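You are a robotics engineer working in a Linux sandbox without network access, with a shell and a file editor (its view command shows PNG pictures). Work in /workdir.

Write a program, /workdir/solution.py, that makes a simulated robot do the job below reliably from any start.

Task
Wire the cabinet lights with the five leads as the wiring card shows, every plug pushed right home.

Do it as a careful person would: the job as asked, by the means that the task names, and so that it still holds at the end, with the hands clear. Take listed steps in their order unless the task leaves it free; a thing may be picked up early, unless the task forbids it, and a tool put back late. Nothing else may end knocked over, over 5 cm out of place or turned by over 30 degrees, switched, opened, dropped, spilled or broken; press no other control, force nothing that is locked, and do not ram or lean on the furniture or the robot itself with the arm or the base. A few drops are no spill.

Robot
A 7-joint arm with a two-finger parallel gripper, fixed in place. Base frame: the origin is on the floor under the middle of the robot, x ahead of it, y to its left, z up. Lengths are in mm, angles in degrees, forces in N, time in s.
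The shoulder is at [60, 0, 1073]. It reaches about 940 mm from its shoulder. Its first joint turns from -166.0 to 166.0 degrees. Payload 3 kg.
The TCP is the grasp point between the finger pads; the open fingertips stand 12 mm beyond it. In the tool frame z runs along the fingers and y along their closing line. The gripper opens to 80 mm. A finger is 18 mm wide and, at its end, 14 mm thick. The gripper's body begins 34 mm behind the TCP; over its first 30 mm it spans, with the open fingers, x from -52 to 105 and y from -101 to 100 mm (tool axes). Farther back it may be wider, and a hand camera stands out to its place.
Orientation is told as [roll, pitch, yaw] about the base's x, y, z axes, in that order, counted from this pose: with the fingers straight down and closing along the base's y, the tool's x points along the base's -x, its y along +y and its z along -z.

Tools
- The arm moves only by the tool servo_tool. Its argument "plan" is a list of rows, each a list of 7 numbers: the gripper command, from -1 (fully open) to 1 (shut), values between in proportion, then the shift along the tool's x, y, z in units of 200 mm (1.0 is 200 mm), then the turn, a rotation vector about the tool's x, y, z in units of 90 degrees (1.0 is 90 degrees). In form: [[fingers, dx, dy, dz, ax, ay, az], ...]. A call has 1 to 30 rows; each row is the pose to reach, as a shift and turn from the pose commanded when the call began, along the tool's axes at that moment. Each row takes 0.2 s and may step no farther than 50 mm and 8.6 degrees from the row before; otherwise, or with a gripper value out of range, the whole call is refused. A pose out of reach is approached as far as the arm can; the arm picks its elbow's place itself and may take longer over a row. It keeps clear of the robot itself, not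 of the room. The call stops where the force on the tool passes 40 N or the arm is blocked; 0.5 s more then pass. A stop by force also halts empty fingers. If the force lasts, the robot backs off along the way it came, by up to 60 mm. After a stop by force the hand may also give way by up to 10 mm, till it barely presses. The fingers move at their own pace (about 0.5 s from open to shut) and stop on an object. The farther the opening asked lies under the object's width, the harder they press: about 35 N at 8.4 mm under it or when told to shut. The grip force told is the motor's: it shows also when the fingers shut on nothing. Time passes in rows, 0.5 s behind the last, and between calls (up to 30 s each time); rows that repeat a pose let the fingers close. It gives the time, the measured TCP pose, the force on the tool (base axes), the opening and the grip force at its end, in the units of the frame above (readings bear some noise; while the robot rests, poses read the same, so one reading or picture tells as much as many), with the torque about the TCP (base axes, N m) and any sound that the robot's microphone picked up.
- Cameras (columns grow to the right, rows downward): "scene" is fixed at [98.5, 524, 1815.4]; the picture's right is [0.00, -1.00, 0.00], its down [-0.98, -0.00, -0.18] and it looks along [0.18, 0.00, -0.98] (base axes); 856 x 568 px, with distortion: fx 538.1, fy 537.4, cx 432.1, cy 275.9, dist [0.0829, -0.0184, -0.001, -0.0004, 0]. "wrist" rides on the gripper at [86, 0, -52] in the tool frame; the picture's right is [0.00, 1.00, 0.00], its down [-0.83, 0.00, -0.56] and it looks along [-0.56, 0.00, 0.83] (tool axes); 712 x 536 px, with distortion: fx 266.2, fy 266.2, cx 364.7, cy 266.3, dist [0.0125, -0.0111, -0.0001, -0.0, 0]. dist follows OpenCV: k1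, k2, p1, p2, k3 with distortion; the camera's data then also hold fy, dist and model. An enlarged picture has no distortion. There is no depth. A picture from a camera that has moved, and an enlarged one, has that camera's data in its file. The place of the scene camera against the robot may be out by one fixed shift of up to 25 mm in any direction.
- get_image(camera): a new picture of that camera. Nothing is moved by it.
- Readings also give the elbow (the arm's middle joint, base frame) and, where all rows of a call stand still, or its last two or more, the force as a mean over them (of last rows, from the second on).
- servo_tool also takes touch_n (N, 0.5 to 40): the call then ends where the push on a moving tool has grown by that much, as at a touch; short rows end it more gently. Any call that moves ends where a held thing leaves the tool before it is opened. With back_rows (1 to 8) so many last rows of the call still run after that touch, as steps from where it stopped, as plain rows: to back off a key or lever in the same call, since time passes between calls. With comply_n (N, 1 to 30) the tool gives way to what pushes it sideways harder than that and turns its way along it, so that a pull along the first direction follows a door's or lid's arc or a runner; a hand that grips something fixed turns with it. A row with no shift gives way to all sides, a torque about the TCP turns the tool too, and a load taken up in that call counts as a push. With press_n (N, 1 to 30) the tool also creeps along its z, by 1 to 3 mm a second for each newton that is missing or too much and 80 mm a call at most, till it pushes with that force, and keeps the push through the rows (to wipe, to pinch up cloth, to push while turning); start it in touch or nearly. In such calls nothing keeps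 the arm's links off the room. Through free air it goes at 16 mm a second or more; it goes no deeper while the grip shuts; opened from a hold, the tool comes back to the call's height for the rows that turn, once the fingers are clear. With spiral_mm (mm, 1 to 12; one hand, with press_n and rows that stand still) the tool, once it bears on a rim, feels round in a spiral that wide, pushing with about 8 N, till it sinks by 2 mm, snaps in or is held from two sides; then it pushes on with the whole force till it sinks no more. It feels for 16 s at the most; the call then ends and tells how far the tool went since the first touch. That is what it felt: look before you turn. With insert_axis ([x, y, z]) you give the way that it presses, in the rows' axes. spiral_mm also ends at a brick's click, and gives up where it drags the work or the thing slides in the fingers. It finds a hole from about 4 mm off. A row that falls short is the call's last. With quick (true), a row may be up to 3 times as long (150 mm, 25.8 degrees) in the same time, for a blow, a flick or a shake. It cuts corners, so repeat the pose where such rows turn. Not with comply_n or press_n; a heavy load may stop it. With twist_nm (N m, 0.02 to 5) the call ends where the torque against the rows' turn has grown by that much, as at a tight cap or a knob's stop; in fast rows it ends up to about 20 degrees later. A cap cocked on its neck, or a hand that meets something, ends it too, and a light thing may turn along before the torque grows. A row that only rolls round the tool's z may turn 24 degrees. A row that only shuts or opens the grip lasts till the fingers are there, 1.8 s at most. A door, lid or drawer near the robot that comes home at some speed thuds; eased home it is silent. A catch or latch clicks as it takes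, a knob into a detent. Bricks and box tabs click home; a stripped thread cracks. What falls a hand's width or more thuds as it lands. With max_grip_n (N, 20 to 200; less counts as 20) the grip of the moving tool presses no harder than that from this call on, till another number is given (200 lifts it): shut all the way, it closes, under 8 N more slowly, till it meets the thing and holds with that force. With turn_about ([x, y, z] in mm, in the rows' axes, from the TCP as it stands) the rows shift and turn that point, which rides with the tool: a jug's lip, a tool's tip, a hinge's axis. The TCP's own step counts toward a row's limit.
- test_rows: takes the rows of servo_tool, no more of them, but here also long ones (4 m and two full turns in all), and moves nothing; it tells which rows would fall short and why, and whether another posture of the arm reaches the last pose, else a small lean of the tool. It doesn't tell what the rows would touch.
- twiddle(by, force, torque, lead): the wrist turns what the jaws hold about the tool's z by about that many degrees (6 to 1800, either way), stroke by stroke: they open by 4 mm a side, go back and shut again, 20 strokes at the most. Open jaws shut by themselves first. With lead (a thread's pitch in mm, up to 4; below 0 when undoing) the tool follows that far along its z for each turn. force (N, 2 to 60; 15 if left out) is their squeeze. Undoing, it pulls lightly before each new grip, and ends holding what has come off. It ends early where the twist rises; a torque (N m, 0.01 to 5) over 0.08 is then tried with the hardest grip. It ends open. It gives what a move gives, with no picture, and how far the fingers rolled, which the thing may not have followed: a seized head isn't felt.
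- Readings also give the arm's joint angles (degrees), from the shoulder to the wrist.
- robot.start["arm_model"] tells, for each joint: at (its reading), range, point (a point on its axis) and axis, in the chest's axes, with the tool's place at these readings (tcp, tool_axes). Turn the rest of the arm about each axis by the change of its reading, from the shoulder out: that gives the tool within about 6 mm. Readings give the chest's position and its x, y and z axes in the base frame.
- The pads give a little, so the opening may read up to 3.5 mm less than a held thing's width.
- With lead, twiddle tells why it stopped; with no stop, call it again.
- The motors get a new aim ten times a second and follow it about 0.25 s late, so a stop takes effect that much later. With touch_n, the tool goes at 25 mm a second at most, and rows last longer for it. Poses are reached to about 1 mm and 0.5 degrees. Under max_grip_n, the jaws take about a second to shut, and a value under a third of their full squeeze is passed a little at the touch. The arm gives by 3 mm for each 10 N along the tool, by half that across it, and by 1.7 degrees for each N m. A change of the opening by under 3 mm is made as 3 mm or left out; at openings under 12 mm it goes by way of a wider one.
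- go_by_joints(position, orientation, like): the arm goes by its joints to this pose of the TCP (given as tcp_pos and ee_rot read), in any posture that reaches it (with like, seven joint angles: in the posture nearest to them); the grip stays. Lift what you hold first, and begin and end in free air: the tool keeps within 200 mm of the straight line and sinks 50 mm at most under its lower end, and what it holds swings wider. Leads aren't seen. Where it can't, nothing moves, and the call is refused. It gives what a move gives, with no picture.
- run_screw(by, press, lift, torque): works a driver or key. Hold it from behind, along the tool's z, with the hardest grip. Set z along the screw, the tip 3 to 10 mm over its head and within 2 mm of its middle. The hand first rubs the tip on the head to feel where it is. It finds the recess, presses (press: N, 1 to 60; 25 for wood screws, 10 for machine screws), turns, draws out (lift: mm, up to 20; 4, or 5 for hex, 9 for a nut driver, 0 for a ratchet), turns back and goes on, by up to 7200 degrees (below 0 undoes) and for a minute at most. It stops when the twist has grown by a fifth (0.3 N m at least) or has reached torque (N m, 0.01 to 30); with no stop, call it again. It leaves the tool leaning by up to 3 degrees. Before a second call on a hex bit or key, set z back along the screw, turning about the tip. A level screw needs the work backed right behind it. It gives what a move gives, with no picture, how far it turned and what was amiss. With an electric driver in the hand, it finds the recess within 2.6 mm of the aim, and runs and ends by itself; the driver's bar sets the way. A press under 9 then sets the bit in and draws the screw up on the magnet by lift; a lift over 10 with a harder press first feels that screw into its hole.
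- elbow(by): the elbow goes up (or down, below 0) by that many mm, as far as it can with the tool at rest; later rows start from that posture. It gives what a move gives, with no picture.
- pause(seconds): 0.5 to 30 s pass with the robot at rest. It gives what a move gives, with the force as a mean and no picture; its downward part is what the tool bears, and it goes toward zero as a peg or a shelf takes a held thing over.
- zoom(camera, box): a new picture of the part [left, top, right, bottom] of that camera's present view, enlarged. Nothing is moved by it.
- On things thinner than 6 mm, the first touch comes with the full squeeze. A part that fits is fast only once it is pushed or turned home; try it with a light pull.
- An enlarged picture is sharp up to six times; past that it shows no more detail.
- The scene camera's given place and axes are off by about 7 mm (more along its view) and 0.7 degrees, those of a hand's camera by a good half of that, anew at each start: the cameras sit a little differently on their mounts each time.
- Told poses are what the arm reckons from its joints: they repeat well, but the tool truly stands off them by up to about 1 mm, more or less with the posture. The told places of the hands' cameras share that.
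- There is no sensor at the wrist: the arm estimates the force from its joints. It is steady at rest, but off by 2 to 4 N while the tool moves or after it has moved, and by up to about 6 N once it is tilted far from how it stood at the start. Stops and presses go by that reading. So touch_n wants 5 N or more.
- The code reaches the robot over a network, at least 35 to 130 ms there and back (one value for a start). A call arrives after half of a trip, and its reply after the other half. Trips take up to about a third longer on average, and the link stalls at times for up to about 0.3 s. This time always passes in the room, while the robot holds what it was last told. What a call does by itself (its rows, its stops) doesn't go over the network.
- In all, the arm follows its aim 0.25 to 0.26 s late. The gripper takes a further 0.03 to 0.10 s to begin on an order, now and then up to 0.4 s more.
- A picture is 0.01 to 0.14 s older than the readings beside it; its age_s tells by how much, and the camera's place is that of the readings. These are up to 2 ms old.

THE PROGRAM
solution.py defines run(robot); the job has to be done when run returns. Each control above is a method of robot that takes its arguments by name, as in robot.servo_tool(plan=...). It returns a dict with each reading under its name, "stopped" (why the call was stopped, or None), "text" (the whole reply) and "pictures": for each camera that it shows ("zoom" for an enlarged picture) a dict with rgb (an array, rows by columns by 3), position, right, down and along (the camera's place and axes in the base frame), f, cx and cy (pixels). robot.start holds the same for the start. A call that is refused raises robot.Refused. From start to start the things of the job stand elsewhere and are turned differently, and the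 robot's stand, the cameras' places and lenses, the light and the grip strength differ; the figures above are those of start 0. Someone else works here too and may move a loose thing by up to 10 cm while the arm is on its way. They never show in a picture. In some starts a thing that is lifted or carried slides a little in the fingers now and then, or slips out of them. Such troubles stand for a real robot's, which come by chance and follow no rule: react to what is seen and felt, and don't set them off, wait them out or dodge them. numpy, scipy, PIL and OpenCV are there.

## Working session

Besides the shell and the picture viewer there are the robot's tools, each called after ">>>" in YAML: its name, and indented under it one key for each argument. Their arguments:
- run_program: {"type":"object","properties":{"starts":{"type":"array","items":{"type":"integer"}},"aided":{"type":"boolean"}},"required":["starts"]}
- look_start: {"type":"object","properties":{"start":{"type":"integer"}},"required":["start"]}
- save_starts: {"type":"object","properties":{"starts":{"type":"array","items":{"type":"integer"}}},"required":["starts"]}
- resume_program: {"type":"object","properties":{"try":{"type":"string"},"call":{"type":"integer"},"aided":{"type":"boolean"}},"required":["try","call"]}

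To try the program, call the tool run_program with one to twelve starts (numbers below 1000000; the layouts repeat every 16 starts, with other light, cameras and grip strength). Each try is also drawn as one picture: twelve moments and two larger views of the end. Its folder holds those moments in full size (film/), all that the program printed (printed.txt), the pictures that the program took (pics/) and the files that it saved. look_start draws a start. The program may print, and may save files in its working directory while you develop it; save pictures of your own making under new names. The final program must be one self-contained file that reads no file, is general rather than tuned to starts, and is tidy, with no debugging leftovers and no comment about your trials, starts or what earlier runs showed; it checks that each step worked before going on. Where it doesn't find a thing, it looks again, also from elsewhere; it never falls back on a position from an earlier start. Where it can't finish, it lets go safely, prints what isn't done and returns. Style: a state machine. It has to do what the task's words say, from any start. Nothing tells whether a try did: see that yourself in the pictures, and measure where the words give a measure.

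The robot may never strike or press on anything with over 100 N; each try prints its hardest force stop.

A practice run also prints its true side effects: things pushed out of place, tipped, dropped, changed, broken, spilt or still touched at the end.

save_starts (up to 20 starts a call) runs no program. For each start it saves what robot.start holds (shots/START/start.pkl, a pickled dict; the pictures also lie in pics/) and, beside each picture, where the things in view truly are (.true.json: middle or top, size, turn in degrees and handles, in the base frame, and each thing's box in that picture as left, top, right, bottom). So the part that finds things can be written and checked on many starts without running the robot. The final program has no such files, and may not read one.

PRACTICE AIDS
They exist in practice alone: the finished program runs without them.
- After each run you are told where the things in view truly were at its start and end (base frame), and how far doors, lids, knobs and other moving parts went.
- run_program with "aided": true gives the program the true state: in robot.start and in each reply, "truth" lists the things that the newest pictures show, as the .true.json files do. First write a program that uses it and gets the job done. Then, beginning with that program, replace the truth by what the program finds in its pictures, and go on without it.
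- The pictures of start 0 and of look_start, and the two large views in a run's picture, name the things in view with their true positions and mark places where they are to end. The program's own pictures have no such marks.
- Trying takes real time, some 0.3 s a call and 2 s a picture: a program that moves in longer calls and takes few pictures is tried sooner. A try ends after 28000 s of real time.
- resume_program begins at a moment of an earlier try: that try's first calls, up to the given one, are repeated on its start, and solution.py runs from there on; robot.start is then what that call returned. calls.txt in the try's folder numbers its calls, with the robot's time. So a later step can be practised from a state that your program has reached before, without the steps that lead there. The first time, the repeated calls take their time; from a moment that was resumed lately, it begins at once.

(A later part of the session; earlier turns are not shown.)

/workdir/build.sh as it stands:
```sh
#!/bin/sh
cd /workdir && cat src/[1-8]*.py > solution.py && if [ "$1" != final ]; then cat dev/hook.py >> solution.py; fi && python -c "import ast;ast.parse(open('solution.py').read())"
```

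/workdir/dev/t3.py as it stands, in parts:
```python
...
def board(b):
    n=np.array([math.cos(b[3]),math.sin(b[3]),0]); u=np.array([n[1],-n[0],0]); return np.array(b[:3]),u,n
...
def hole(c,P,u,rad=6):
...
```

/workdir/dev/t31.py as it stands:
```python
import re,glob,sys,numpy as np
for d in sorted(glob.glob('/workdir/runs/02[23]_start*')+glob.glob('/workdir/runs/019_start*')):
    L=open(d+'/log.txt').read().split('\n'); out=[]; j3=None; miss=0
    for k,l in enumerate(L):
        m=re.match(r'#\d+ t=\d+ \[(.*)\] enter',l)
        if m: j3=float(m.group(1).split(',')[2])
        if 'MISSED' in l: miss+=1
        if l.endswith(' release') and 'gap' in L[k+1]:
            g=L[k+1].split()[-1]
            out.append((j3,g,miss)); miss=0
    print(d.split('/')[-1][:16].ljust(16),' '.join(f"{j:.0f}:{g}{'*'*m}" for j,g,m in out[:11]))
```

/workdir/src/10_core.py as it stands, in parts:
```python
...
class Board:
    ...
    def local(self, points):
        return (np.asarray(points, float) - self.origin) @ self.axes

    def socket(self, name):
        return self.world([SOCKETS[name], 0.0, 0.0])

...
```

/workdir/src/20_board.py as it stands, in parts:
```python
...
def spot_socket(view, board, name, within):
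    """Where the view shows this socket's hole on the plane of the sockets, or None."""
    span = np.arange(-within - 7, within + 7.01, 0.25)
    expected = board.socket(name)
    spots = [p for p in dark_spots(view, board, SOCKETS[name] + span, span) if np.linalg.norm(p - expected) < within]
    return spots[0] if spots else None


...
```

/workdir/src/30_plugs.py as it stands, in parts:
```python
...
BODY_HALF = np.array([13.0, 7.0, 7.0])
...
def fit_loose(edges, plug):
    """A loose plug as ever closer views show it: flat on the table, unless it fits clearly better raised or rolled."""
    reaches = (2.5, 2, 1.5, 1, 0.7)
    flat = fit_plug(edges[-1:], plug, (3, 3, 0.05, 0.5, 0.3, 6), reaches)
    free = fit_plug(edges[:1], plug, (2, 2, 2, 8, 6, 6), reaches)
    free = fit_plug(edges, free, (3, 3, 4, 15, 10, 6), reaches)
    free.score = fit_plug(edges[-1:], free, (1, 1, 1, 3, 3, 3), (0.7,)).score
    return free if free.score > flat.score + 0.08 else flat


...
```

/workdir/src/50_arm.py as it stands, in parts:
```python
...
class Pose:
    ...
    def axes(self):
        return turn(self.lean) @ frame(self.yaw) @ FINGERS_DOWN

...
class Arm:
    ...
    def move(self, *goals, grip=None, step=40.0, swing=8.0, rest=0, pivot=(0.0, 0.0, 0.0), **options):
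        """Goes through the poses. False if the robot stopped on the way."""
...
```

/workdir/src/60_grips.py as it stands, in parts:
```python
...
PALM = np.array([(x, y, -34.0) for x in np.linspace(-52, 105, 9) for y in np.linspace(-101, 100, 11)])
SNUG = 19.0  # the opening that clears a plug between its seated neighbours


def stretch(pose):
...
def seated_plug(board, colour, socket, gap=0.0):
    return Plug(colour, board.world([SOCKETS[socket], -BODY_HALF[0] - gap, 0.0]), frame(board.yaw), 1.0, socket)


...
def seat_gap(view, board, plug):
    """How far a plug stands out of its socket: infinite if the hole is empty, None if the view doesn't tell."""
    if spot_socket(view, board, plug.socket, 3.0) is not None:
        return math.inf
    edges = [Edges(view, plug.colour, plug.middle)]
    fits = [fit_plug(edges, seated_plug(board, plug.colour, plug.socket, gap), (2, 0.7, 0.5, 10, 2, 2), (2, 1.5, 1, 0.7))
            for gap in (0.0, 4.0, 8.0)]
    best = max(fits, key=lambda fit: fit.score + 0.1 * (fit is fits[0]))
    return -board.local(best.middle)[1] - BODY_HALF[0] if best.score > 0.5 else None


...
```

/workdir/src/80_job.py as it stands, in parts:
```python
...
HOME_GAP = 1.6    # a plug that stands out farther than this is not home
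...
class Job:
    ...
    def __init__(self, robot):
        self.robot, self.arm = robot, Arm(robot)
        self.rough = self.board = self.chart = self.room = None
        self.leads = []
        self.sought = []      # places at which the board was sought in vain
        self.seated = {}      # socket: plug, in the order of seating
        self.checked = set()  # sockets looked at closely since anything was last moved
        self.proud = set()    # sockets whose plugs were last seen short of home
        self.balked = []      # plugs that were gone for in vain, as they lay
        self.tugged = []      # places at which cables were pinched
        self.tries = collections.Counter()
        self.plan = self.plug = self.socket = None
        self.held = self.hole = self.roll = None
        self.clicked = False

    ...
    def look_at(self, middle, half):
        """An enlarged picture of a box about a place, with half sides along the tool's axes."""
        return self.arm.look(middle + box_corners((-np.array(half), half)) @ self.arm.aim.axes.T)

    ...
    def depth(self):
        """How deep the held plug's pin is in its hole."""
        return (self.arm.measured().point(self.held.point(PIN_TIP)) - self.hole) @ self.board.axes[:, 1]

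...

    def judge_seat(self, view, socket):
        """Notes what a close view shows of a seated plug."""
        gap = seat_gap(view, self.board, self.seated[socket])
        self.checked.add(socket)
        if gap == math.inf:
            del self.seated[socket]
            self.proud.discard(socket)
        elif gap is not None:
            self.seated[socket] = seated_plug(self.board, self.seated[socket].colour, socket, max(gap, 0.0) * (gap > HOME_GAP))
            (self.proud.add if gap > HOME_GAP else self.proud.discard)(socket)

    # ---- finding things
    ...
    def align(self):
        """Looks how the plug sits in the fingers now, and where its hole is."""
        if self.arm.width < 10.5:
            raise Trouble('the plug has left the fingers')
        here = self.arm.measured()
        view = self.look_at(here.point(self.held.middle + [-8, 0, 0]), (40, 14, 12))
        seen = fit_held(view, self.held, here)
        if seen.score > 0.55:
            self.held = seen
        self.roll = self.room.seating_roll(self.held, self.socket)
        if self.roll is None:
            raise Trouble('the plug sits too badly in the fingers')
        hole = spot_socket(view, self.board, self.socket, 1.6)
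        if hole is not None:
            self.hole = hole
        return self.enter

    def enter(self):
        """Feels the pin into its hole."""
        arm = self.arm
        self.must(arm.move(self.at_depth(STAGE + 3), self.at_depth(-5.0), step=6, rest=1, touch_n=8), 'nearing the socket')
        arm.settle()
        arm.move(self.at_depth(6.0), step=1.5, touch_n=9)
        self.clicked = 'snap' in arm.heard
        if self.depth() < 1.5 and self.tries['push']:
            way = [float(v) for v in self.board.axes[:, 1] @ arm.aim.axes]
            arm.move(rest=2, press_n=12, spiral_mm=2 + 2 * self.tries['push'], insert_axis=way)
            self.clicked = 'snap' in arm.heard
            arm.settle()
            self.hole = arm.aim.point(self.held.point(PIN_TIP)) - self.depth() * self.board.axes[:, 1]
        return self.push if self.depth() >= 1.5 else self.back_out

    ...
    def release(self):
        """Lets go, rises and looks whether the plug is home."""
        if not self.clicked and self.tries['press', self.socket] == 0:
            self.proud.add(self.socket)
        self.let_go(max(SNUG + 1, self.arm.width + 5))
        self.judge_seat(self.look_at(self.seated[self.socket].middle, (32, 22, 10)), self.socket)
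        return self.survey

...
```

```bash
cd /workdir && python3 - <<'E'
import re
def sub(path, old, new):
    s=open(path).read(); assert s.count(old)==1,(path,old,s.count(old)); open(path,'w').write(s.replace(old,new))
sub('src/30_plugs.py',"""    return free if free.score > flat.score + 0.08 else flat
""","""    return free if free.score > flat.score + 0.08 and free.middle[2] > plug.middle[2] - 3.0 else flat
""")
sub('src/60_grips.py',"""    if spot_socket(view, board, plug.socket, 3.0) is not None:
        return math.inf
    edges""","""    hole = spot_socket(view, board, plug.socket, HOLE_SLACK)
    if hole is not None and np.linalg.norm(hole - board.socket(plug.socket)) < HOLE_SLACK / 2:
        return math.inf
    edges""")
sub('src/60_grips.py',"""    return -board.local(best.middle)[1] - BODY_HALF[0] if best.score > 0.5 else None
""","""    if best.score > 0.5:
        return max(0.0, -board.local(best.middle)[1] - BODY_HALF[0])
    return None if hole is None else math.inf
""")
sub('src/60_grips.py',"""SNUG = 19.0  # the opening that clears a plug between its seated neighbours
""","""SNUG = 19.0       # the opening that clears a plug between its seated neighbours
HOLE_SLACK = 6.0  # how far a hole may seem off its place as the arm's posture changes
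""")
sub('src/80_job.py',"""        self.balked = []  ""","""        self.flush = {}       # socket: how far its plug, which has clicked, seems to stand out when it is home
        self.balked = []  """)
sub('src/80_job.py','''    def judge_seat(self, view, socket):
        """Notes what a close view shows of a seated plug."""
''','''    def judge_seat(self, view, socket, unyielding=False):
        """Notes what a close view shows of a seated plug. One that has clicked and goes no farther is home."""
''')
sub('src/80_job.py',"""            self.seated[socket] = seated_plug(self.board, self.seated[socket].colour, socket, max(gap, 0.0) * (gap > HOME_GAP))
            (self.proud.add if gap > HOME_GAP else self.proud.discard)(socket)
""","""            if unyielding and socket in self.flush:
                self.flush[socket] = gap
            self.seated[socket] = seated_plug(self.board, self.seated[socket].colour, socket, gap * (gap > HOME_GAP))
            (self.proud.add if gap > self.flush.get(socket, 0.0) + HOME_GAP else self.proud.discard)(socket)
""")
sub('src/80_job.py',"hole = spot_socket(view, self.board, self.socket, 1.6)","hole = spot_socket(view, self.board, self.socket, HOLE_SLACK)")
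sub('src/80_job.py','''        """Feels the pin into its hole."""
        arm = self.arm
''','''        """Feels the pin into its hole: straight at first, after a miss in an ever wider spiral."""
        arm, misses = self.arm, self.tries['push']
''')
sub('src/80_job.py',"""        if self.depth() < 1.5 and self.tries['push']:
            way = [float(v) for v in self.board.axes[:, 1] @ arm.aim.axes]
            arm.move(rest=2, press_n=12, spiral_mm=2 + 2 * self.tries['push'], insert_axis=way)
""","""        if not self.clicked and misses > (0 if self.depth() < 1.5 else 1):
            way = [float(v) for v in self.board.axes[:, 1] @ arm.aim.axes]
            arm.move(rest=2, press_n=12, spiral_mm=2 + 2 * misses, insert_axis=way)
""")
sub('src/80_job.py',"return self.push if self.depth() >= 1.5 else self.back_out","return self.push if misses or self.clicked or self.depth() >= 1.5 else self.back_out")
sub('src/80_job.py',"""        if not self.clicked and self.tries['press', self.socket] == 0:
            self.proud.add(self.socket)
""","""        if self.clicked:
            self.flush[self.socket] = 0.0
        elif self.tries['press', self.socket] == 0:
            self.proud.add(self.socket)
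""")
sub('src/80_job.py',"self.judge_seat(self.look_at(self.seated[self.socket].middle, (32, 22, 10)), self.socket)","self.judge_seat(self.look_at(self.seated[self.socket].middle, (32, 22, 10)), self.socket, not self.clicked)")
E
./build.sh && python3 -c "import solution" && grep -n "back_out: the pin" -B45 runs/019_start173567/log.txt | cut -c1-200 | tail -50
```

```text
110-#112 t=205 tug
111-   cable ([0.4, -0.3, 0.0], 6.0)
112-#121 t=225 [30.0, 33.0, 38.0, 131.0, -44.0, 29.0, 56.0] survey
113-   lead c4 L168 r[-33.6, -209.6, -26.0] h19 d0 s0.87 | r[-49.4, -153.2, -26.0] h19 d0 s0.87
114-   lead c2 L174 b[245.5, -110.7, -26.0] h-38 d0 s0.80 | b[76.3, -117.6, -26.0] h-124 d0 s0.91
115-   lead c5 L318 w[409.7, -176.0, -26.0] h0 d0 s0.92 | w[401.8, -230.4, -26.0] h-7 d0 s0.89
116-#125 t=229 choose
117-   step w[409.7, -176.0, -26.0] h0 d0 s0.92 -> splitter B [[409.0, -190.0, 1.0]] c13.4
118-#125 t=229 approach
119-   plug w[406.5, -177.0, -23.1] h2 d8 s0.75
120-#130 t=241 [-17.0, 21.0, 38.0, 148.0, -42.0, 20.0, 103.0] pick
121-   width 12.9 yaw -43 lean [0.0, 0.0, 0.0]
122-#133 t=245 carry
123-#134 t=259 align
124-   held [-1.7, 0.0, 9.3] tip[-24.5, 0.0, 12.4] rot[0.0, 8.0, 0.0] s0.75 seen [-1.8, 0.2, 9.8] tip[-24.4, 0.1, 14.1] rot[-0.0, 11.0, -0.0] s0.83 SLID
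125-   width 12.9 F [-0.1, 0.9, 0.2] roll 0 hole [1.0, -0.0, -0.6]
126-#135 t=259 [-2.0, 41.0, 43.0, 126.0, -64.0, 28.0, 46.0] enter
127-      #137 stopped=stopped in row 8: touch heard=None F=[0.2, -0.9, 0.4] w=12.9
128-   depth 0.8 False F [0.8, -0.5, 0.4] MISSED 
129-#137 t=263 back_out
130-#139 t=265 align
131-   held [-1.8, 0.2, 9.8] tip[-24.4, 0.1, 14.1] rot[-0.0, 11.0, -0.0] s0.83 seen [1.1, -0.1, 9.6] tip[-21.7, -0.2, 12.6] rot[0.0, 8.0, -0.0] s1.00 SLID
132-   width 12.9 F [-0.2, -0.4, 0.3] roll 0 hole [0.8, -0.0, -0.2]
133-#140 t=265 [-0.0, 40.0, 40.0, 127.0, -68.0, 24.0, 49.0] enter
134-      #142 stopped=stopped in row 6: touch heard=None F=[0.5, -0.7, -1.0] w=12.9
135-      #143 stopped=None heard=None F=[5.5, -17.1, -2.6] w=12.9
136-   depth 0.3 False F [16.0, -8.2, -2.6] MISSED 
137-#143 t=286 back_out
138-#146 t=290 align
139-   held [1.1, -0.1, 9.6] tip[-21.7, -0.2, 12.6] rot[0.0, 8.0, -0.0] s1.00 seen [1.1, -0.2, 10.5] tip[-21.7, -0.4, 13.9] rot[0.0, 8.0, -0.0] s1.00
140-   width 12.9 F [-0.3, -0.7, -0.9] roll 0 hole [0.9, -0.0, -0.6]
141-#147 t=290 [0.0, 39.0, 41.0, 126.0, -61.0, 27.0, 44.0] enter
142-      #149 stopped=stopped in row 6: touch heard=None F=[0.9, -0.5, 0.8] w=12.9
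143-      #150 stopped=stopped in row 3: it sank and bears again, or is held from two sides heard=None F=[-0.1, -0.7, -0.3] w=12.9
144-   depth 0.4 False F [0.4, -0.6, -0.3] MISSED 
145-#150 t=301 back_out
146-#152 t=304 align
147-   held [1.1, -0.2, 10.5] tip[-21.7, -0.4, 13.9] rot[0.0, 8.0, -0.0] s1.00 seen [0.7, -0.3, 11.0] tip[-22.1, -0.5, 14.5] rot[0.0, 9.0, -0.0] s1.00
148-   width 12.9 F [0.7, 0.0, -0.1] roll 0 hole [1.0, -0.0, -0.7]
149-#153 t=304 [2.0, 39.0, 40.0, 127.0, -61.0, 25.0, 44.0] enter
150-      #155 stopped=stopped in row 6: touch heard=None F=[0.9, -0.8, -1.2] w=12.9
151-      #156 stopped=stopped in row 3: it sank and bears again, or is held from two sides heard=None F=[0.0, -0.8, -2.1] w=12.9
152-   depth 0.6 False F [0.6, -0.6, -2.1] MISSED 
153-#156 t=315 back_out
154-   TROUBLE back_out Trouble('the pin does not go in')
155:   SAID back_out: the pin does not go in
```

>>> run_program:
  starts: [190008,191024,191040,191003,191018,191029]

```text
start 190008: the program ran to its end; ended at 771 s after 497 calls; force stops 0; side effects: none; picture: runs/024_start190008/film.png
truly, at the start (base frame, mm): red lead middle [88.0, 662.0, 743.0]; red plug middle [151.0, 633.0, 747.0], turned -139.0 degrees; red plug middle [107.0, 595.0, 747.0], turned -139.0 degrees; blue lead middle [247.0, 479.0, 743.0]; blue plug middle [314.0, 457.0, 747.0], turned -133.0 degrees; blue plug middle [274.0, 415.0, 747.0], turned -133.0 degrees; white lead middle [335.0, 496.0, 743.0]; white plug middle [414.0, 435.0, 747.0], turned -141.0 degrees; white plug middle [369.0, 398.0, 747.0], turned -141.0 degrees; white lead middle [452.0, 283.0, 743.0]; white plug middle [554.0, 290.0, 747.0], turned -103.0 degrees; white plug middle [541.0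, 233.0, 747.0], turned -103.0 degrees; white lead middle [691.0, 190.0, 743.0]; white plug middle [793.0, 197.0, 747.0], turned -103.0 degrees; white plug middle [780.0, 141.0, 747.0], turned -103.0 degrees
truly, at the end (base frame, mm): red lead middle [296.0, 577.0, 770.0]; red plug middle [298.0, 645.0, 773.0], turned -45.0 degrees; red plug middle [355.0, 588.0, 773.0], turned -45.0 degrees; blue lead middle [365.0, 490.0, 767.0]; blue plug middle [383.0, 560.0, 773.0], turned -45.0 degrees; blue plug middle [435.0, 508.0, 773.0], turned -45.0 degrees; white lead middle [448.0, 369.0, 756.0]; white plug middle [462.0, 481.0, 773.0], turned -45.0 degrees; white plug middle [570.0, 372.0, 773.0], turned -45.0 degrees; white lead middle [499.0, 327.0, 756.0]; white plug middle [488.0, 454.0, 773.0], turned -45.0 degrees; white plug middle [627.0, 316.0, 773.0], turned -45.0 degrees; white lead middle [548.0, 292.0, 760.0]; white plug middle [515.0, 428.0, 773.0], turned -45.0 degrees; white plug middle [684.0, 259.0, 773.0], turned -45.0 degrees
seated 10 surveys 22 recover 0 real 1026

start 191024: the program ran to its end; ended at 463 s after 263 calls; force stops 0; side effects: none; picture: runs/024_start191024/film.png
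truly, at the start (base frame, mm): red lead middle [67.0, 750.0, 743.0]; red plug middle [135.0, 739.0, 747.0], turned -124.0 degrees; red plug middle [103.0, 691.0, 747.0], turned -124.0 degrees; blue lead middle [169.0, 633.0, 743.0]; blue plug middle [238.0, 624.0, 747.0], turned -122.0 degrees; blue plug middle [207.0, 575.0, 747.0], turned -122.0 degrees; white lead middle [270.0, 565.0, 743.0]; white plug middle [344.0, 541.0, 747.0], turned -108.0 degrees; white plug middle [327.0, 486.0, 747.0], turned -108.0 degrees; white lead middle [353.0, 415.0, 743.0]; white plug middle [394.0, 327.0, 747.0], turned -164.0 degrees; white plug middle [338.0, 311.0, 747.0], turned -164.0 degrees; white lead middle [630.0, 201.0, 743.0]; white plug middle [703.0, 130.0, 747.0], turned -151.0 degrees; white plug middle [653.0, 102.0, 747.0], turned -151.0 degrees
truly, at the end (base frame, mm): red lead middle [248.0, 608.0, 767.0]; red plug middle [263.0, 680.0, 773.0], turned -45.0 degrees; red plug middle [319.0, 623.0, 773.0], turned -45.0 degrees; blue lead middle [329.0, 525.0, 767.0]; blue plug middle [348.0, 595.0, 773.0], turned -45.0 degrees; blue plug middle [399.0, 544.0, 773.0], turned -45.0 degrees; white lead middle [412.0, 416.0, 756.0]; white plug middle [426.0, 517.0, 773.0], turned -45.0 degrees; white plug middle [535.0, 408.0, 773.0], turned -45.0 degrees; white lead middle [461.0, 364.0, 756.0]; white plug middle [453.0, 490.0, 773.0], turned -45.0 degrees; white plug middle [592.0, 351.0, 773.0], turned -45.0 degrees; white lead middle [512.0, 327.0, 760.0]; white plug middle [480.0, 463.0, 773.0], turned -45.0 degrees; white plug middle [648.0, 295.0, 773.0], turned -45.0 degrees
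seated 10 surveys 11 recover 0 real 674

start 191040: the program ran to its end; ended at 448 s after 252 calls; force stops 0; side effects: none; picture: runs/024_start191040/film.png
truly, at the start (base frame, mm): red lead middle [67.0, 750.0, 743.0]; red plug middle [135.0, 739.0, 747.0], turned -124.0 degrees; red plug middle [103.0, 691.0, 747.0], turned -124.0 degrees; blue lead middle [169.0, 633.0, 743.0]; blue plug middle [238.0, 624.0, 747.0], turned -122.0 degrees; blue plug middle [207.0, 575.0, 747.0], turned -122.0 degrees; white lead middle [270.0, 565.0, 743.0]; white plug middle [344.0, 541.0, 747.0], turned -108.0 degrees; white plug middle [327.0, 486.0, 747.0], turned -108.0 degrees; white lead middle [353.0, 415.0, 743.0]; white plug middle [394.0, 327.0, 747.0], turned -164.0 degrees; white plug middle [338.0, 311.0, 747.0], turned -164.0 degrees; white lead middle [630.0, 201.0, 743.0]; white plug middle [703.0, 130.0, 747.0], turned -151.0 degrees; white plug middle [653.0, 102.0, 747.0], turned -151.0 degrees
truly, at the end (base frame, mm): red lead middle [248.0, 608.0, 767.0]; red plug middle [263.0, 680.0, 773.0], turned -45.0 degrees; red plug middle [319.0, 623.0, 773.0], turned -45.0 degrees; blue lead middle [329.0, 525.0, 767.0]; blue plug middle [348.0, 595.0, 773.0], turned -45.0 degrees; blue plug middle [399.0, 544.0, 773.0], turned -45.0 degrees; white lead middle [411.0, 416.0, 756.0]; white plug middle [426.0, 517.0, 773.0], turned -45.0 degrees; white plug middle [535.0, 408.0, 773.0], turned -45.0 degrees; white lead middle [461.0, 365.0, 756.0]; white plug middle [453.0, 490.0, 773.0], turned -45.0 degrees; white plug middle [592.0, 351.0, 773.0], turned -45.0 degrees; white lead middle [512.0, 327.0, 760.0]; white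 plug middle [480.0, 463.0, 773.0], turned -45.0 degrees; white plug middle [648.0, 295.0, 773.0], turned -45.0 degrees
seated 10 surveys 11 recover 0 real 659

start 191003: the program ran to its end; ended at 457 s after 254 calls; force stops 0; side effects: none; picture: runs/024_start191003/film.png
truly, at the start (base frame, mm): red lead middle [-17.0, 622.0, 743.0]; red plug middle [50.0, 636.0, 747.0], turned -103.0 degrees; red plug middle [38.0, 580.0, 747.0], turned -103.0 degrees; blue lead middle [164.0, 460.0, 743.0]; blue plug middle [234.0, 464.0, 747.0], turned -112.0 degrees; blue plug middle [213.0, 410.0, 747.0], turned -112.0 degrees; white lead middle [254.0, 512.0, 743.0]; white plug middle [344.0, 463.0, 747.0], turned -135.0 degrees; white plug middle [302.0, 422.0, 747.0], turned -135.0 degrees; white lead middle [379.0, 321.0, 743.0]; white plug middle [477.0, 295.0, 747.0], turned -122.0 degrees; white plug middle [447.0, 245.0, 747.0], turned -122.0 degrees; white lead middle [448.0, 136.0, 743.0]; white plug middle [550.0, 140.0, 747.0], turned -105.0 degrees; white plug middle [535.0, 84.0, 747.0], turned -105.0 degrees
truly, at the end (base frame, mm): red lead middle [212.0, 573.0, 768.0]; red plug middle [228.0, 645.0, 773.0], turned -45.0 degrees; red plug middle [284.0, 588.0, 773.0], turned -45.0 degrees; blue lead middle [294.0, 490.0, 767.0]; blue plug middle [312.0, 560.0, 773.0], turned -45.0 degrees; blue plug middle [364.0, 508.0, 773.0], turned -45.0 degrees; white lead middle [400.0, 374.0, 757.0]; white plug middle [391.0, 481.0, 773.0], turned -45.0 degrees; white plug middle [500.0, 372.0, 773.0], turned -45.0 degrees; white lead middle [428.0, 326.0, 756.0]; white plug middle [418.0, 454.0, 773.0], turned -45.0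 degrees; white plug middle [556.0, 316.0, 773.0], turned -45.0 degrees; white lead middle [477.0, 292.0, 760.0]; white plug middle [445.0, 427.0, 773.0], turned -45.0 degrees; white plug middle [613.0, 259.0, 773.0], turned -45.0 degrees
seated 10 surveys 11 recover 0 real 639

start 191018: the program ran to its end; ended at 478 s after 272 calls; force stops 0; side effects: none; picture: runs/024_start191018/film.png
truly, at the start (base frame, mm): red lead middle [215.0, 769.0, 743.0]; red plug middle [268.0, 725.0, 747.0], turned -155.0 degrees; red plug middle [216.0, 700.0, 747.0], turned -155.0 degrees; blue lead middle [257.0, 492.0, 743.0]; blue plug middle [325.0, 477.0, 747.0], turned -127.0 degrees; blue plug middle [289.0, 431.0, 747.0], turned -127.0 degrees; white lead middle [399.0, 564.0, 743.0]; white plug middle [475.0, 496.0, 747.0], turned -149.0 degrees; white plug middle [425.0, 466.0, 747.0], turned -149.0 degrees; white lead middle [554.0, 392.0, 743.0]; white plug middle [602.0, 302.0, 747.0], turned -169.0 degrees; white plug middle [545.0, 291.0, 747.0], turned -169.0 degrees; white lead middle [672.0, 244.0, 743.0]; white plug middle [769.0, 212.0, 747.0], turned -125.0 degrees; white plug middle [735.0, 164.0, 747.0], turned -125.0 degrees
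truly, at the end (base frame, mm): red lead middle [375.0, 574.0, 760.0]; red plug middle [369.0, 645.0, 773.0], turned 135.0 degrees; red plug middle [425.0, 588.0, 773.0], turned -45.0 degrees; blue lead middle [436.0, 490.0, 767.0]; blue plug middle [454.0, 560.0, 773.0], turned -45.0 degrees; blue plug middle [505.0, 508.0, 773.0], turned -45.0 degrees; white lead middle [590.0, 336.0, 761.0]; white plug middle [559.0, 454.0, 773.0], turned -45.0 degrees; white plug middle [698.0, 316.0, 773.0], turned -45.0 degrees; white lead middle [523.0, 363.0, 756.0]; white plug middle [532.0, 481.0, 773.0], turned -44.0 degrees; white plug middle [641.0, 372.0, 773.0], turned -45.0 degrees; white lead middle [634.0, 326.0, 769.0]; white plug middle [586.0, 427.0, 773.0], turned -45.0 degrees; white plug middle [753.0, 260.0, 773.0], turned -48.0 degrees
seated 10 surveys 11 recover 0 real 736

start 191029: the program ran to its end; ended at 440 s after 255 calls; force stops 0; side effects: none; picture: runs/024_start191029/film.png
truly, at the start (base frame, mm): red lead middle [92.0, 773.0, 743.0]; red plug middle [160.0, 759.0, 747.0], turned -126.0 degrees; red plug middle [126.0, 712.0, 747.0], turned -126.0 degrees; blue lead middle [182.0, 570.0, 743.0]; blue plug middle [250.0, 556.0, 747.0], turned -127.0 degrees; blue plug middle [215.0, 509.0, 747.0], turned -127.0 degrees; white lead middle [283.0, 633.0, 743.0]; white plug middle [381.0, 605.0, 747.0], turned -123.0 degrees; white plug middle [349.0, 556.0, 747.0], turned -123.0 degrees; white lead middle [364.0, 393.0, 743.0]; white plug middle [465.0, 411.0, 747.0], turned -96.0 degrees; white plug middle [458.0, 354.0, 747.0], turned -96.0 degrees; white lead middle [716.0, 286.0, 743.0]; white plug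 middle [799.0, 218.0, 747.0], turned -168.0 degrees; white plug middle [742.0, 206.0, 747.0], turned -168.0 degrees
truly, at the end (base frame, mm): red lead middle [283.0, 644.0, 766.0]; red plug middle [298.0, 715.0, 773.0], turned -45.0 degrees; red plug middle [355.0, 659.0, 773.0], turned -45.0 degrees; blue lead middle [377.0, 565.0, 769.0]; blue plug middle [383.0, 631.0, 773.0], turned -45.0 degrees; blue plug middle [435.0, 579.0, 773.0], turned -45.0 degrees; white lead middle [452.0, 434.0, 757.0]; white plug middle [462.0, 552.0, 773.0], turned -45.0 degrees; white plug middle [570.0, 443.0, 773.0], turned -45.0 degrees; white lead middle [499.0, 397.0, 756.0]; white plug middle [488.0, 525.0, 773.0], turned -45.0 degrees; white plug middle [627.0, 387.0, 773.0], turned -45.0 degrees; white lead middle [553.0, 362.0, 759.0]; white plug middle [515.0, 498.0, 773.0], turned -45.0 degrees; white plug middle [684.0, 330.0, 773.0], turned -45.0 degrees
seated 10 surveys 11 recover 0 real 637
```

```bash
cd /workdir && grep -n "gap\|REPAIR\|SAID\|MISSED\|NOCLICK\|sank\|hole \[" runs/024_start190008/log.txt | cut -c1-150 | head -120; cd dev; python3 t31.py >/dev/null; sed -i 's#/workdir/runs/02\[23\]_start\*.)+glob.glob(./workdir/runs/019_start\*#/workdir/runs/024_start*#' t31.py; python3 t31.py
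```

```text
22:   width 13.3 F [0.2, 1.1, 0.0] roll 0 hole [0.8, 0.0, 0.6]
25:   depth 0.6 False F [0.5, 0.8, 1.8] MISSED 
29:   width 13.3 F [-0.8, 0.8, -1.5] roll 0 hole [0.8, -0.0, 0.7]
37:   gap light B 0.8
54:   width 13.3 F [1.8, -0.6, 0.6] roll 0 hole [0.5, -0.0, 0.3]
62:   gap splitter B 0.0
78:   width 13.3 F [1.8, 1.5, -0.2] roll 0 hole [1.0, 0.0, 0.8]
86:   gap splitter C 0.0
102:   width 13.3 F [0.1, 0.7, 1.3] roll 0 hole [1.6, -0.0, 1.0]
110:   gap light C 0.7
125:   width 13.3 F [0.3, 1.6, -0.3] roll 0 hole [0.1, 0.0, -0.4]
128:   depth 1.3 False F [1.3, -1.8, 0.4] MISSED 
132:   width 13.3 F [-0.3, 1.5, -1.0] roll 0 hole [0.3, 0.0, 0.2]
140:   gap splitter A 1.9
146:   REPAIR press_again splitter A
151:   depth 11.2 False F [2.3, -0.5, 2.5]  NOCLICK
153:   gap splitter A 0.9
168:   width 13.3 F [0.4, 0.5, -0.8] roll 0 hole [0.1, -0.0, -0.7]
176:   gap light A 1.2
190:   width 13.3 F [0.1, -0.4, 1.5] roll 0 hole [0.2, 0.0, 0.0]
197:   gap dimmer OUT 0.2
211:   width 13.3 F [-0.8, 0.9, 0.4] roll 0 hole [-0.1, -0.0, -1.8]
218:   gap splitter IN 1.2
231:   width 13.3 F [1.2, 1.2, 0.2] roll 0 hole [0.4, 0.0, -2.2]
239:   gap driver OUT 1.2
252:   width 13.3 F [-0.1, 2.1, 0.0] roll 0 hole [0.7, 0.0, -4.9]
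259:   gap dimmer IN 3.7
263:   gap driver OUT 4.0
264:   gap dimmer IN 3.4
266:   REPAIR press_again driver OUT
271:   depth 9.2 False F [-1.1, 1.4, 1.1]  NOCLICK
273:   gap driver OUT 4.3
276:   REPAIR press_again dimmer IN
281:   depth 10.7 False F [1.4, 0.8, -0.8]  NOCLICK
283:   gap dimmer IN 4.0
287:   gap driver OUT 3.5
288:   gap dimmer IN 3.5
291:   gap dimmer OUT 3.4
292:   gap splitter IN 3.6
294:   REPAIR press_again dimmer OUT
299:   depth 9.5 False F [-0.2, 1.2, 0.2]  NOCLICK
301:   gap dimmer OUT 4.4
305:   gap driver OUT 3.2
306:   gap dimmer IN 3.2
308:   REPAIR press_again splitter IN
313:   depth 9.9 False F [1.1, 0.6, 0.1]  NOCLICK
315:   gap splitter IN 4.5
319:   gap driver OUT 3.2
320:   gap dimmer IN 3.2
323:   gap dimmer OUT 3.5
324:   gap splitter IN 3.7
327:   gap splitter B 3.5
328:   gap splitter C 3.8
329:   gap splitter A 3.7
331:   REPAIR press_again splitter A
336:   depth 10.0 False F [0.8, -3.4, -0.4]  NOCLICK
338:   gap splitter A 4.0
342:   gap driver OUT 3.0
343:   gap dimmer IN 3.0
346:   gap dimmer OUT 3.2
347:   gap splitter IN 3.4
349:   REPAIR press_again splitter B
354:   depth 9.6 False F [4.5, 0.6, -0.6]  NOCLICK
356:   gap splitter B 4.1
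360:   gap driver OUT 2.8
361:   gap dimmer IN 2.9
364:   gap dimmer OUT 2.9
365:   gap splitter IN 3.0
368:   gap splitter B 3.3
369:   gap splitter C 3.5
370:   gap splitter A 3.2
372:   REPAIR press_again splitter C
377:   depth 9.4 False F [1.8, -1.1, 1.3]  NOCLICK
379:   gap splitter C 3.4
383:   gap driver OUT 2.7
384:   gap dimmer IN 2.7
387:   gap dimmer OUT 3.0
388:   gap splitter IN 3.2
391:   gap splitter B 3.4
392:   gap splitter C 3.5
393:   gap splitter A 3.3
396:   gap light B 3.5
397:   gap light A 3.5
399:   REPAIR press_again light A
404:   depth 9.5 False F [2.3, 2.1, 0.3]  NOCLICK
406:   gap light A 3.4
410:   gap driver OUT 2.7
411:   gap dimmer IN 2.6
414:   gap dimmer OUT 2.8
415:   gap splitter IN 2.8
418:   gap splitter B 3.4
419:   gap splitter C 3.4
420:   gap splitter A 3.3
422:   REPAIR press_again light B
427:   depth 9.3 False F [1.2, 0.3, 0.3]  NOCLICK
429:   gap light B 4.3
433:   gap driver OUT 2.2
434:   gap dimmer IN 2.1
437:   gap dimmer OUT 2.6
438:   gap splitter IN 2.8
441:   gap splitter B 3.2
442:   gap splitter C 3.2
443:   gap splitter A 3.0
446:   gap light B 3.4
447:   gap light A 3.3
450:   gap light C 3.5
452:   REPAIR press_again light C
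457:   depth 9.2 False F [1.3, -1.3, -0.1]  NOCLICK
459:   gap light C 3.6
463:   gap driver OUT 1.8
464:   gap dimmer IN 1.9
467:   gap dimmer OUT 2.3
468:   gap splitter IN 2.4
471:   gap splitter B 2.8
472:   gap splitter C 2.7
473:   gap splitter A 2.6
476:   gap light B 3.0
477:   gap light A 2.9
024_start190008  30:0.8* 25:0.0 32:0.0 32:0.7 20:1.9* 20:0.9 17:1.2 17:0.2 7:1.2 0:1.2 -27:3.7
024_start191003  27:0.0 33:0.0 40:0.2 19:0.0 15:0.0 -20:0.0 -1:0.0 5:0.0 14:0.0 2:0.0
024_start191018  8:0.0 13:0.0 14:0.1* 20:0.0* 16:0.0 -10:0.2 -19:0.0 -28:0.0 -19:0.0 -5:0.0
024_start191024  5:0.1* 1:0.0* 8:0.0 14:0.0 26:0.0 29:0.1 15:0.0 14:0.0 7:0.0 12:0.0
024_start191029  9:0.1 14:0.0 20:0.1 24:0.4 25:0.3 24:0.5 12:0.0 -14:0.0 -6:0.0 3:0.0
024_start191040  6:0.1 2:0.2 8:0.0 12:0.4 25:0.3 28:0.2 14:0.0 16:0.0 7:0.0 11:0.0
```

```bash
cd /workdir && cat dev/fault.py && cat build.sh && ./build.sh && cat dev/fault.py >> solution.py && python3 -c "import solution" && cp -r src dev/old/src_024
```

```text
# ======== fault injection (development only)
_KEYS = {200: [436.2, 297.3, 1067.3], 201: [439.2, 219.9, 1003.8], 202: [394.9, 44.7, 1038.9], 203: [376.9, 147.7, 1086.6]}
_rng = np.random.default_rng(5)
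def _mode(job):
    return next((n for n, p in _KEYS.items() if np.linalg.norm(np.array(p) - job.robot.start['tcp_pos']) < 3), None)
_carry = Job.carry
def carry(self):
    mode = _mode(self)
    self.tries['dev carry'] += 1
    k = self.tries['dev carry']
    if mode in (200, 202) and k % 3 == (1 if mode == 200 else 2) and k < 15:
        arm, move = self.arm, self.arm.move
        def slipping(*goals, **options):
            del arm.move
            poses = arm.path(goals, options['step'], options['swing'], np.array(options['pivot']))
            poses = poses[:max(2, int(len(poses) * _rng.uniform(0.2, 1.0)))]
            move(*poses, touch_n=12)
            move(grip=opening(24), rest=2); move(grip=SHUT, rest=1)
            arm.reply['stopped'] = 'INJECTED slip'
            return False
        arm.move = slipping
    if mode in (201, 203):
        d = [_rng.uniform(-4, 4), 0, _rng.uniform(-2.5, 2.5)]; a = _rng.uniform(-10, 10)
        _log('   INJECTED slide', _r(d), round(a), 'true', _hd(self.held))
        self.held = self.held.moved(d, [0, a, 0])
    return _carry(self)
Job.carry = carry
#!/bin/sh
cd /workdir && cat src/[1-8]*.py > solution.py && if [ "$1" != final ]; then cat dev/hook.py >> solution.py; fi && python -c "import ast;ast.parse(open('solution.py').read())"
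```

>>> run_program:
  starts: [200,201,202,203]

```text
start 200: the program ran to its end; ended at 811 s after 436 calls; force stops 4, the hardest at 51 N; side effects: none; picture: runs/025_start200/film.png
truly, at the start (base frame, mm): red lead middle [88.0, 662.0, 743.0]; red plug middle [151.0, 633.0, 747.0], turned -139.0 degrees; red plug middle [107.0, 595.0, 747.0], turned -139.0 degrees; blue lead middle [247.0, 479.0, 743.0]; blue plug middle [314.0, 457.0, 747.0], turned -133.0 degrees; blue plug middle [274.0, 415.0, 747.0], turned -133.0 degrees; white lead middle [335.0, 496.0, 743.0]; white plug middle [414.0, 435.0, 747.0], turned -141.0 degrees; white plug middle [369.0, 398.0, 747.0], turned -141.0 degrees; white lead middle [452.0, 283.0, 743.0]; white plug middle [554.0, 290.0, 747.0], turned -103.0 degrees; white plug middle [541.0, 233.0, 747.0], turned -103.0 degrees; white lead middle [691.0, 190.0, 743.0]; white plug middle [793.0, 197.0, 747.0], turned -103.0 degrees; white plug middle [780.0, 141.0, 747.0], turned -103.0 degrees
truly, at the end (base frame, mm): red lead middle [283.0, 573.0, 767.0]; red plug middle [298.0, 645.0, 773.0], turned -45.0 degrees; red plug middle [355.0, 588.0, 773.0], turned -45.0 degrees; blue lead middle [365.0, 490.0, 767.0]; blue plug middle [383.0, 560.0, 773.0], turned -45.0 degrees; blue plug middle [435.0, 508.0, 773.0], turned -45.0 degrees; white lead middle [466.0, 355.0, 759.0]; white plug middle [462.0, 481.0, 773.0], turned -43.0 degrees; white plug middle [570.0, 372.0, 773.0], turned -45.0 degrees; white lead middle [498.0, 326.0, 762.0]; white plug middle [488.0, 454.0, 773.0], turned -45.0 degrees; white plug middle [627.0, 316.0, 773.0], turned -45.0 degrees; white lead middle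 [547.0, 291.0, 766.0]; white plug middle [515.0, 427.0, 773.0], turned -44.0 degrees; white plug middle [684.0, 259.0, 773.0], turned -45.0 degrees
seated 10 surveys 25 recover 8 real 1211

start 201: the program ran to its end; ended at 569 s after 292 calls; force stops 0; side effects: none; picture: runs/025_start201/film.png
truly, at the start (base frame, mm): red lead middle [81.0, 626.0, 743.0]; red plug middle [147.0, 605.0, 747.0], turned -133.0 degrees; red plug middle [107.0, 562.0, 747.0], turned -133.0 degrees; blue lead middle [255.0, 492.0, 743.0]; blue plug middle [319.0, 464.0, 747.0], turned -139.0 degrees; blue plug middle [276.0, 425.0, 747.0], turned -139.0 degrees; white lead middle [328.0, 521.0, 743.0]; white plug middle [419.0, 475.0, 747.0], turned -134.0 degrees; white plug middle [379.0, 433.0, 747.0], turned -134.0 degrees; white lead middle [470.0, 284.0, 743.0]; white plug middle [572.0, 285.0, 747.0], turned -106.0 degrees; white plug middle [556.0, 230.0, 747.0], turned -106.0 degrees; white lead middle [765.0, 211.0, 744.0]; white plug middle [855.0, 194.0, 747.0], turned -168.0 degrees; white plug middle [798.0, 182.0, 747.0], turned -168.0 degrees
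truly, at the end (base frame, mm): red lead middle [310.0, 602.0, 758.0]; red plug middle [355.0, 588.0, 773.0], turned -45.0 degrees; red plug middle [298.0, 644.0, 772.0], turned -45.0 degrees; blue lead middle [365.0, 490.0, 767.0]; blue plug middle [383.0, 560.0, 773.0], turned -45.0 degrees; blue plug middle [435.0, 508.0, 773.0], turned -45.0 degrees; white lead middle [469.0, 372.0, 760.0]; white plug middle [461.0, 481.0, 773.0], turned -45.0 degrees; white plug middle [570.0, 372.0, 774.0], turned -45.0 degrees; white lead middle [498.0, 327.0, 755.0]; white plug middle [488.0, 454.0, 773.0], turned -45.0 degrees; white plug middle [627.0, 316.0, 773.0], turned -46.0 degrees; white lead middle [557.0, 293.0, 759.0]; white plug middle [515.0, 427.0, 773.0], turned -45.0 degrees; white plug middle [683.0, 259.0, 772.0], turned -45.0 degrees
seated 10 surveys 13 recover 0 real 854

start 202: the program ran to its end; ended at 898 s after 475 calls; force stops 0; side effects: none; picture: runs/025_start202/film.png
truly, at the start (base frame, mm): red lead middle [215.0, 769.0, 743.0]; red plug middle [268.0, 725.0, 747.0], turned -155.0 degrees; red plug middle [216.0, 700.0, 747.0], turned -155.0 degrees; blue lead middle [257.0, 492.0, 743.0]; blue plug middle [325.0, 477.0, 747.0], turned -127.0 degrees; blue plug middle [289.0, 431.0, 747.0], turned -127.0 degrees; white lead middle [399.0, 564.0, 743.0]; white plug middle [475.0, 496.0, 747.0], turned -149.0 degrees; white plug middle [425.0, 466.0, 747.0], turned -149.0 degrees; white lead middle [554.0, 392.0, 743.0]; white plug middle [602.0, 302.0, 747.0], turned -169.0 degrees; white plug middle [545.0, 291.0, 747.0], turned -169.0 degrees; white lead middle [672.0, 244.0, 743.0]; white plug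 middle [769.0, 212.0, 747.0], turned -125.0 degrees; white plug middle [735.0, 164.0, 747.0], turned -125.0 degrees
truly, at the end (base frame, mm): red lead middle [355.0, 575.0, 780.0]; red plug middle [369.0, 645.0, 773.0], turned 148.0 degrees; red plug middle [425.0, 588.0, 773.0], turned -46.0 degrees; blue lead middle [435.0, 490.0, 767.0]; blue plug middle [454.0, 560.0, 773.0], turned -45.0 degrees; blue plug middle [505.0, 508.0, 773.0], turned -45.0 degrees; white lead middle [602.0, 357.0, 761.0]; white plug middle [559.0, 454.0, 773.0], turned -45.0 degrees; white plug middle [698.0, 316.0, 773.0], turned -45.0 degrees; white lead middle [523.0, 363.0, 756.0]; white plug middle [532.0, 481.0, 773.0], turned -45.0 degrees; white plug middle [641.0, 372.0, 773.0], turned -45.0 degrees; white lead middle [633.0, 327.0, 772.0]; white plug middle [586.0, 428.0, 773.0], turned -36.0 degrees; white plug middle [754.0, 259.0, 773.0], turned -46.0 degrees
seated 10 surveys 27 recover 12 real 1330

start 203: the program ran to its end; ended at 470 s after 264 calls; force stops 0; side effects: none; picture: runs/025_start203/film.png
truly, at the start (base frame, mm): red lead middle [-17.0, 622.0, 743.0]; red plug middle [50.0, 636.0, 747.0], turned -103.0 degrees; red plug middle [38.0, 580.0, 747.0], turned -103.0 degrees; blue lead middle [164.0, 460.0, 743.0]; blue plug middle [234.0, 464.0, 747.0], turned -112.0 degrees; blue plug middle [213.0, 410.0, 747.0], turned -112.0 degrees; white lead middle [254.0, 512.0, 743.0]; white plug middle [344.0, 463.0, 747.0], turned -135.0 degrees; white plug middle [302.0, 422.0, 747.0], turned -135.0 degrees; white lead middle [379.0, 321.0, 743.0]; white plug middle [477.0, 295.0, 747.0], turned -122.0 degrees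; white plug middle [447.0, 245.0, 747.0], turned -122.0 degrees; white lead middle [448.0, 136.0, 743.0]; white plug middle [550.0, 140.0, 747.0], turned -105.0 degrees; white plug middle [535.0, 84.0, 747.0], turned -105.0 degrees
truly, at the end (base frame, mm): red lead middle [212.0, 573.0, 767.0]; red plug middle [227.0, 645.0, 773.0], turned -45.0 degrees; red plug middle [284.0, 588.0, 773.0], turned -45.0 degrees; blue lead middle [294.0, 490.0, 767.0]; blue plug middle [312.0, 560.0, 773.0], turned -45.0 degrees; blue plug middle [364.0, 508.0, 773.0], turned -45.0 degrees; white lead middle [400.0, 373.0, 757.0]; white plug middle [391.0, 481.0, 772.0], turned -44.0 degrees; white plug middle [500.0, 372.0, 774.0], turned -45.0 degrees; white lead middle [428.0, 326.0, 756.0]; white plug middle [418.0, 454.0, 773.0], turned -45.0 degrees; white plug middle [556.0, 316.0, 773.0], turned -45.0 degrees; white lead middle [477.0, 292.0, 760.0]; white plug middle [445.0, 427.0, 773.0], turned -44.0 degrees; white plug middle [613.0, 259.0, 773.0], turned -45.0 degrees
seated 10 surveys 11 recover 0 real 684
```

```bash
cd /workdir && for s in 200 201 202; do echo == $s; grep -n "REPAIR\|SAID\|NOCLICK\|stopped=.*force\|TUG" runs/025_start$s/log.txt | cut -c1-230; done; grep -n "force" -B8 -A6 runs/025_start200/log.txt | cut -c1-230 | head -120
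```

```text
== 200
21:   SAID carry: carrying: INJECTED slip
87:   SAID carry: carrying: INJECTED slip
95:   TUG white [[287.0, -63.0, 0.0], [407.0, -153.0, 0.0]] c5.0
101:      #110 stopped=stopped in row 2: the force on the tool passed its limit at 47 N (the readings are from after the stop) heard=None F=[4.6, 7.6, -4.5] w=16.4
103:   SAID survey: rising: stopped in row 2: the force on the tool passed its limit at 47 N (the readings are from after the stop); the commanded pose is now the measured one
106:      #112 stopped=stopped in row 2: the force on the tool passed its limit at 50 N (the readings are from after the stop) heard=None F=[10.2, 12.5, -18.2] w=17.2
108:   SAID survey: crossing the table: stopped in row 2: the force on the tool passed its limit at 50 N (the readings are from after the stop); the commanded pose is now the measured one
111:      #114 stopped=stopped in row 2: the force on the tool passed its limit at 51 N (the readings are from after the stop) heard=None F=[-1.8, 0.9, 2.4] w=16.2
113:   SAID survey: crossing the table: stopped in row 2: the force on the tool passed its limit at 51 N (the readings are from after the stop); the commanded pose is now the measured one
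121:   TUG white [[452.0, -148.0, 0.0], [572.0, -148.0, 50.0]] c5.1
184:   SAID carry: carrying: INJECTED slip
234:   TUG white [[549.0, -161.0, 0.0], [639.0, -161.0, 50.0]] c3.4
242:   TUG white [[399.0, -154.0, 0.0], [459.0, -124.0, 0.0]] c2.7
258:   SAID carry: carrying: INJECTED slip
314:   SAID carry: carrying: INJECTED slip
319:   TUG white [[672.0, -68.0, 0.0], [612.0, -158.0, 0.0]] c1.6
382:   REPAIR press_again light A
387:      #413 stopped=stopped in row 12: the force on the tool passed its limit at 41 N (the readings are from after the stop) heard=None F=[-5.3, -2.3, 6.1] w=13.1
388:   depth 9.0 False F [-0.8, -1.0, 4.1]  NOCLICK
== 201
38:   TUG white [[417.0, -101.0, 0.0], [387.0, -131.0, 0.0]] c1.1
73:   TUG white [[636.0, -17.0, 0.0], [636.0, -137.0, 0.0]] c2.9
== 202
45:   SAID carry: carrying: INJECTED slip
110:   SAID carry: carrying: INJECTED slip
118:   TUG white [[421.0, -74.0, 0.0], [391.0, -104.0, 50.0]] c14.7
123:   SAID tug: coming down: stopped in row 5: the force on the tool changed by as much as was asked; the commanded pose now lies on the row's line, as far along as the tool got
131:   TUG white [[436.0, -65.0, 0.0], [496.0, -125.0, 0.0]] c6.6
135:   SAID tug: the cable is not where it was
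143:   TUG white [[456.0, -65.0, 0.0], [546.0, -125.0, 0.0]] c7.0
148:   SAID tug: coming down: stopped in row 6: the force on the tool changed by as much as was asked; the commanded pose now lies on the row's line, as far along as the tool got
156:   TUG white [[414.0, -73.0, 0.0], [474.0, -133.0, 0.0]] c9.4
160:   SAID tug: the cable is not where it was
168:   TUG white [[437.0, -69.0, 0.0], [497.0, -129.0, 0.0]] c9.6
173:   SAID tug: the fingers closed to 0.0 mm
181:   TUG white [[452.0, -68.0, 0.0], [542.0, -128.0, 0.0]] c10.0
186:   SAID tug: coming down: stopped in row 5: the force on the tool changed by as much as was asked; the commanded pose now lies on the row's line, as far along as the tool got
247:   SAID carry: carrying: INJECTED slip
287:   SAID pick: the fingers closed to 18.1 mm
323:   SAID carry: carrying: INJECTED slip
372:   REPAIR stuck -> survey False
377:   REPAIR stuck -> unplug [[543.0, -47.0, 0.0], [603.0, -197.0, 0.0]]
386:   TUG white [[431.0, -106.0, 0.0], [461.0, -196.0, 0.0]] c3.5
401:   SAID carry: carrying: INJECTED slip
93-   lead c5 L315 w[454.3, -67.1, -26.0] h53 d-0 s0.88 | w[275.2, -32.5, -26.0] h113 d-0 s0.89
94-#100 t=190 choose
95-   TUG white [[287.0, -63.0, 0.0], [407.0, -153.0, 0.0]] c5.0
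96-#100 t=190 tug
97-   cable ([-0.9, 0.5, 0.0], 0.0)
98-   shut 2.3 22.1 [-0.5, 0.0, 2.3] t 204.3
99-      #107 stopped=stopped in row 11: touch heard=None F=[2.4, 4.5, 2.9] w=2.3
100-#109 t=220 [9.0, 27.0, 23.0, 133.0, -25.0, 24.0, -8.0] survey
101:      #110 stopped=stopped in row 2: the force on the tool passed its limit at 47 N (the readings are from after the stop) heard=None F=[4.6, 7.6, -4.5] w=16.4
102:   TROUBLE survey Trouble('rising: stopped in row 2: the force on the tool passed its limit at 47 N (the readings are from after the stop); the commanded pose is now the measured one')
103:   SAID survey: rising: stopped in row 2: the force on the tool passed its limit at 47 N (the readings are from after the stop); the commanded pose is now the measured one
104-#110 t=222 recover
105-#110 t=222 [4.0, 20.0, 30.0, 132.0, -16.0, 31.0, -16.0] survey
106:      #112 stopped=stopped in row 2: the force on the tool passed its limit at 50 N (the readings are from after the stop) heard=None F=[10.2, 12.5, -18.2] w=17.2
107:   TROUBLE survey Trouble('crossing the table: stopped in row 2: the force on the tool passed its limit at 50 N (the readings are from after the stop); the commanded pose is now the measured one')
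108:   SAID survey: crossing the table: stopped in row 2: the force on the tool passed its limit at 50 N (the readings are from after the stop); the commanded pose is now the measured one
109-#112 t=224 recover
110-#112 t=224 [3.0, 18.0, 33.0, 131.0, -12.0, 34.0, -18.0] survey
111:      #114 stopped=stopped in row 2: the force on the tool passed its limit at 51 N (the readings are from after the stop) heard=None F=[-1.8, 0.9, 2.4] w=16.2
112:   TROUBLE survey Trouble('crossing the table: stopped in row 2: the force on the tool passed its limit at 51 N (the readings are from after the stop); the commanded pose is now the measured one')
113:   SAID survey: crossing the table: stopped in row 2: the force on the tool passed its limit at 51 N (the readings are from after the stop); the commanded pose is now the measured one
114-#114 t=225 recover
115-#114 t=225 [4.0, 16.0, 33.0, 130.0, -10.0, 38.0, -18.0] survey
116-   lead c4 L165 r[-96.8, -125.5, -26.0] h-4 d0 s0.80 | r[-101.7, -183.9, -26.0] h-8 d0 s0.79
117-   lead c4 L174 b[142.6, -134.4, -26.0] h4 d0 s0.84 | b[144.6, -192.8, -26.0] h4 d0 s0.82
118-   lead c4 L324 w[697.6, -27.6, -26.0] h30 d0 s0.88 | w[667.0, 21.9, -26.0] h30 d0 s0.87
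119-   lead c5 L315 w[442.4, -72.1, -26.0] h94 d-0 s0.85 | w[357.3, -94.8, -26.0] h101 d-0 s0.87
--
379-   gap light A 2.6
380-   gap light B 0.2
381-#406 t=770 choose
382-   REPAIR press_again light A
383-#406 t=770 press_again
384-   shut 13.3 33.9 [-0.1, 0.9, 4.1] t 776.7
385-#411 t=777 push
386-      #412 stopped=stopped in row 9: touch heard=None F=[-4.0, -1.5, 4.6] w=13.1
387:      #413 stopped=stopped in row 12: the force on the tool passed its limit at 41 N (the readings are from after the stop) heard=None F=[-5.3, -2.3, 6.1] w=13.1
388-   depth 9.0 False F [-0.8, -1.0, 4.1]  NOCLICK
389-#414 t=783 release
390-   gap light A 0.3
391-#417 t=787 [23.0, 37.0, 14.0, 107.0, -14.0, 40.0, -0.0] survey
392-#422 t=792 choose
393-#422 t=792 inspect
```

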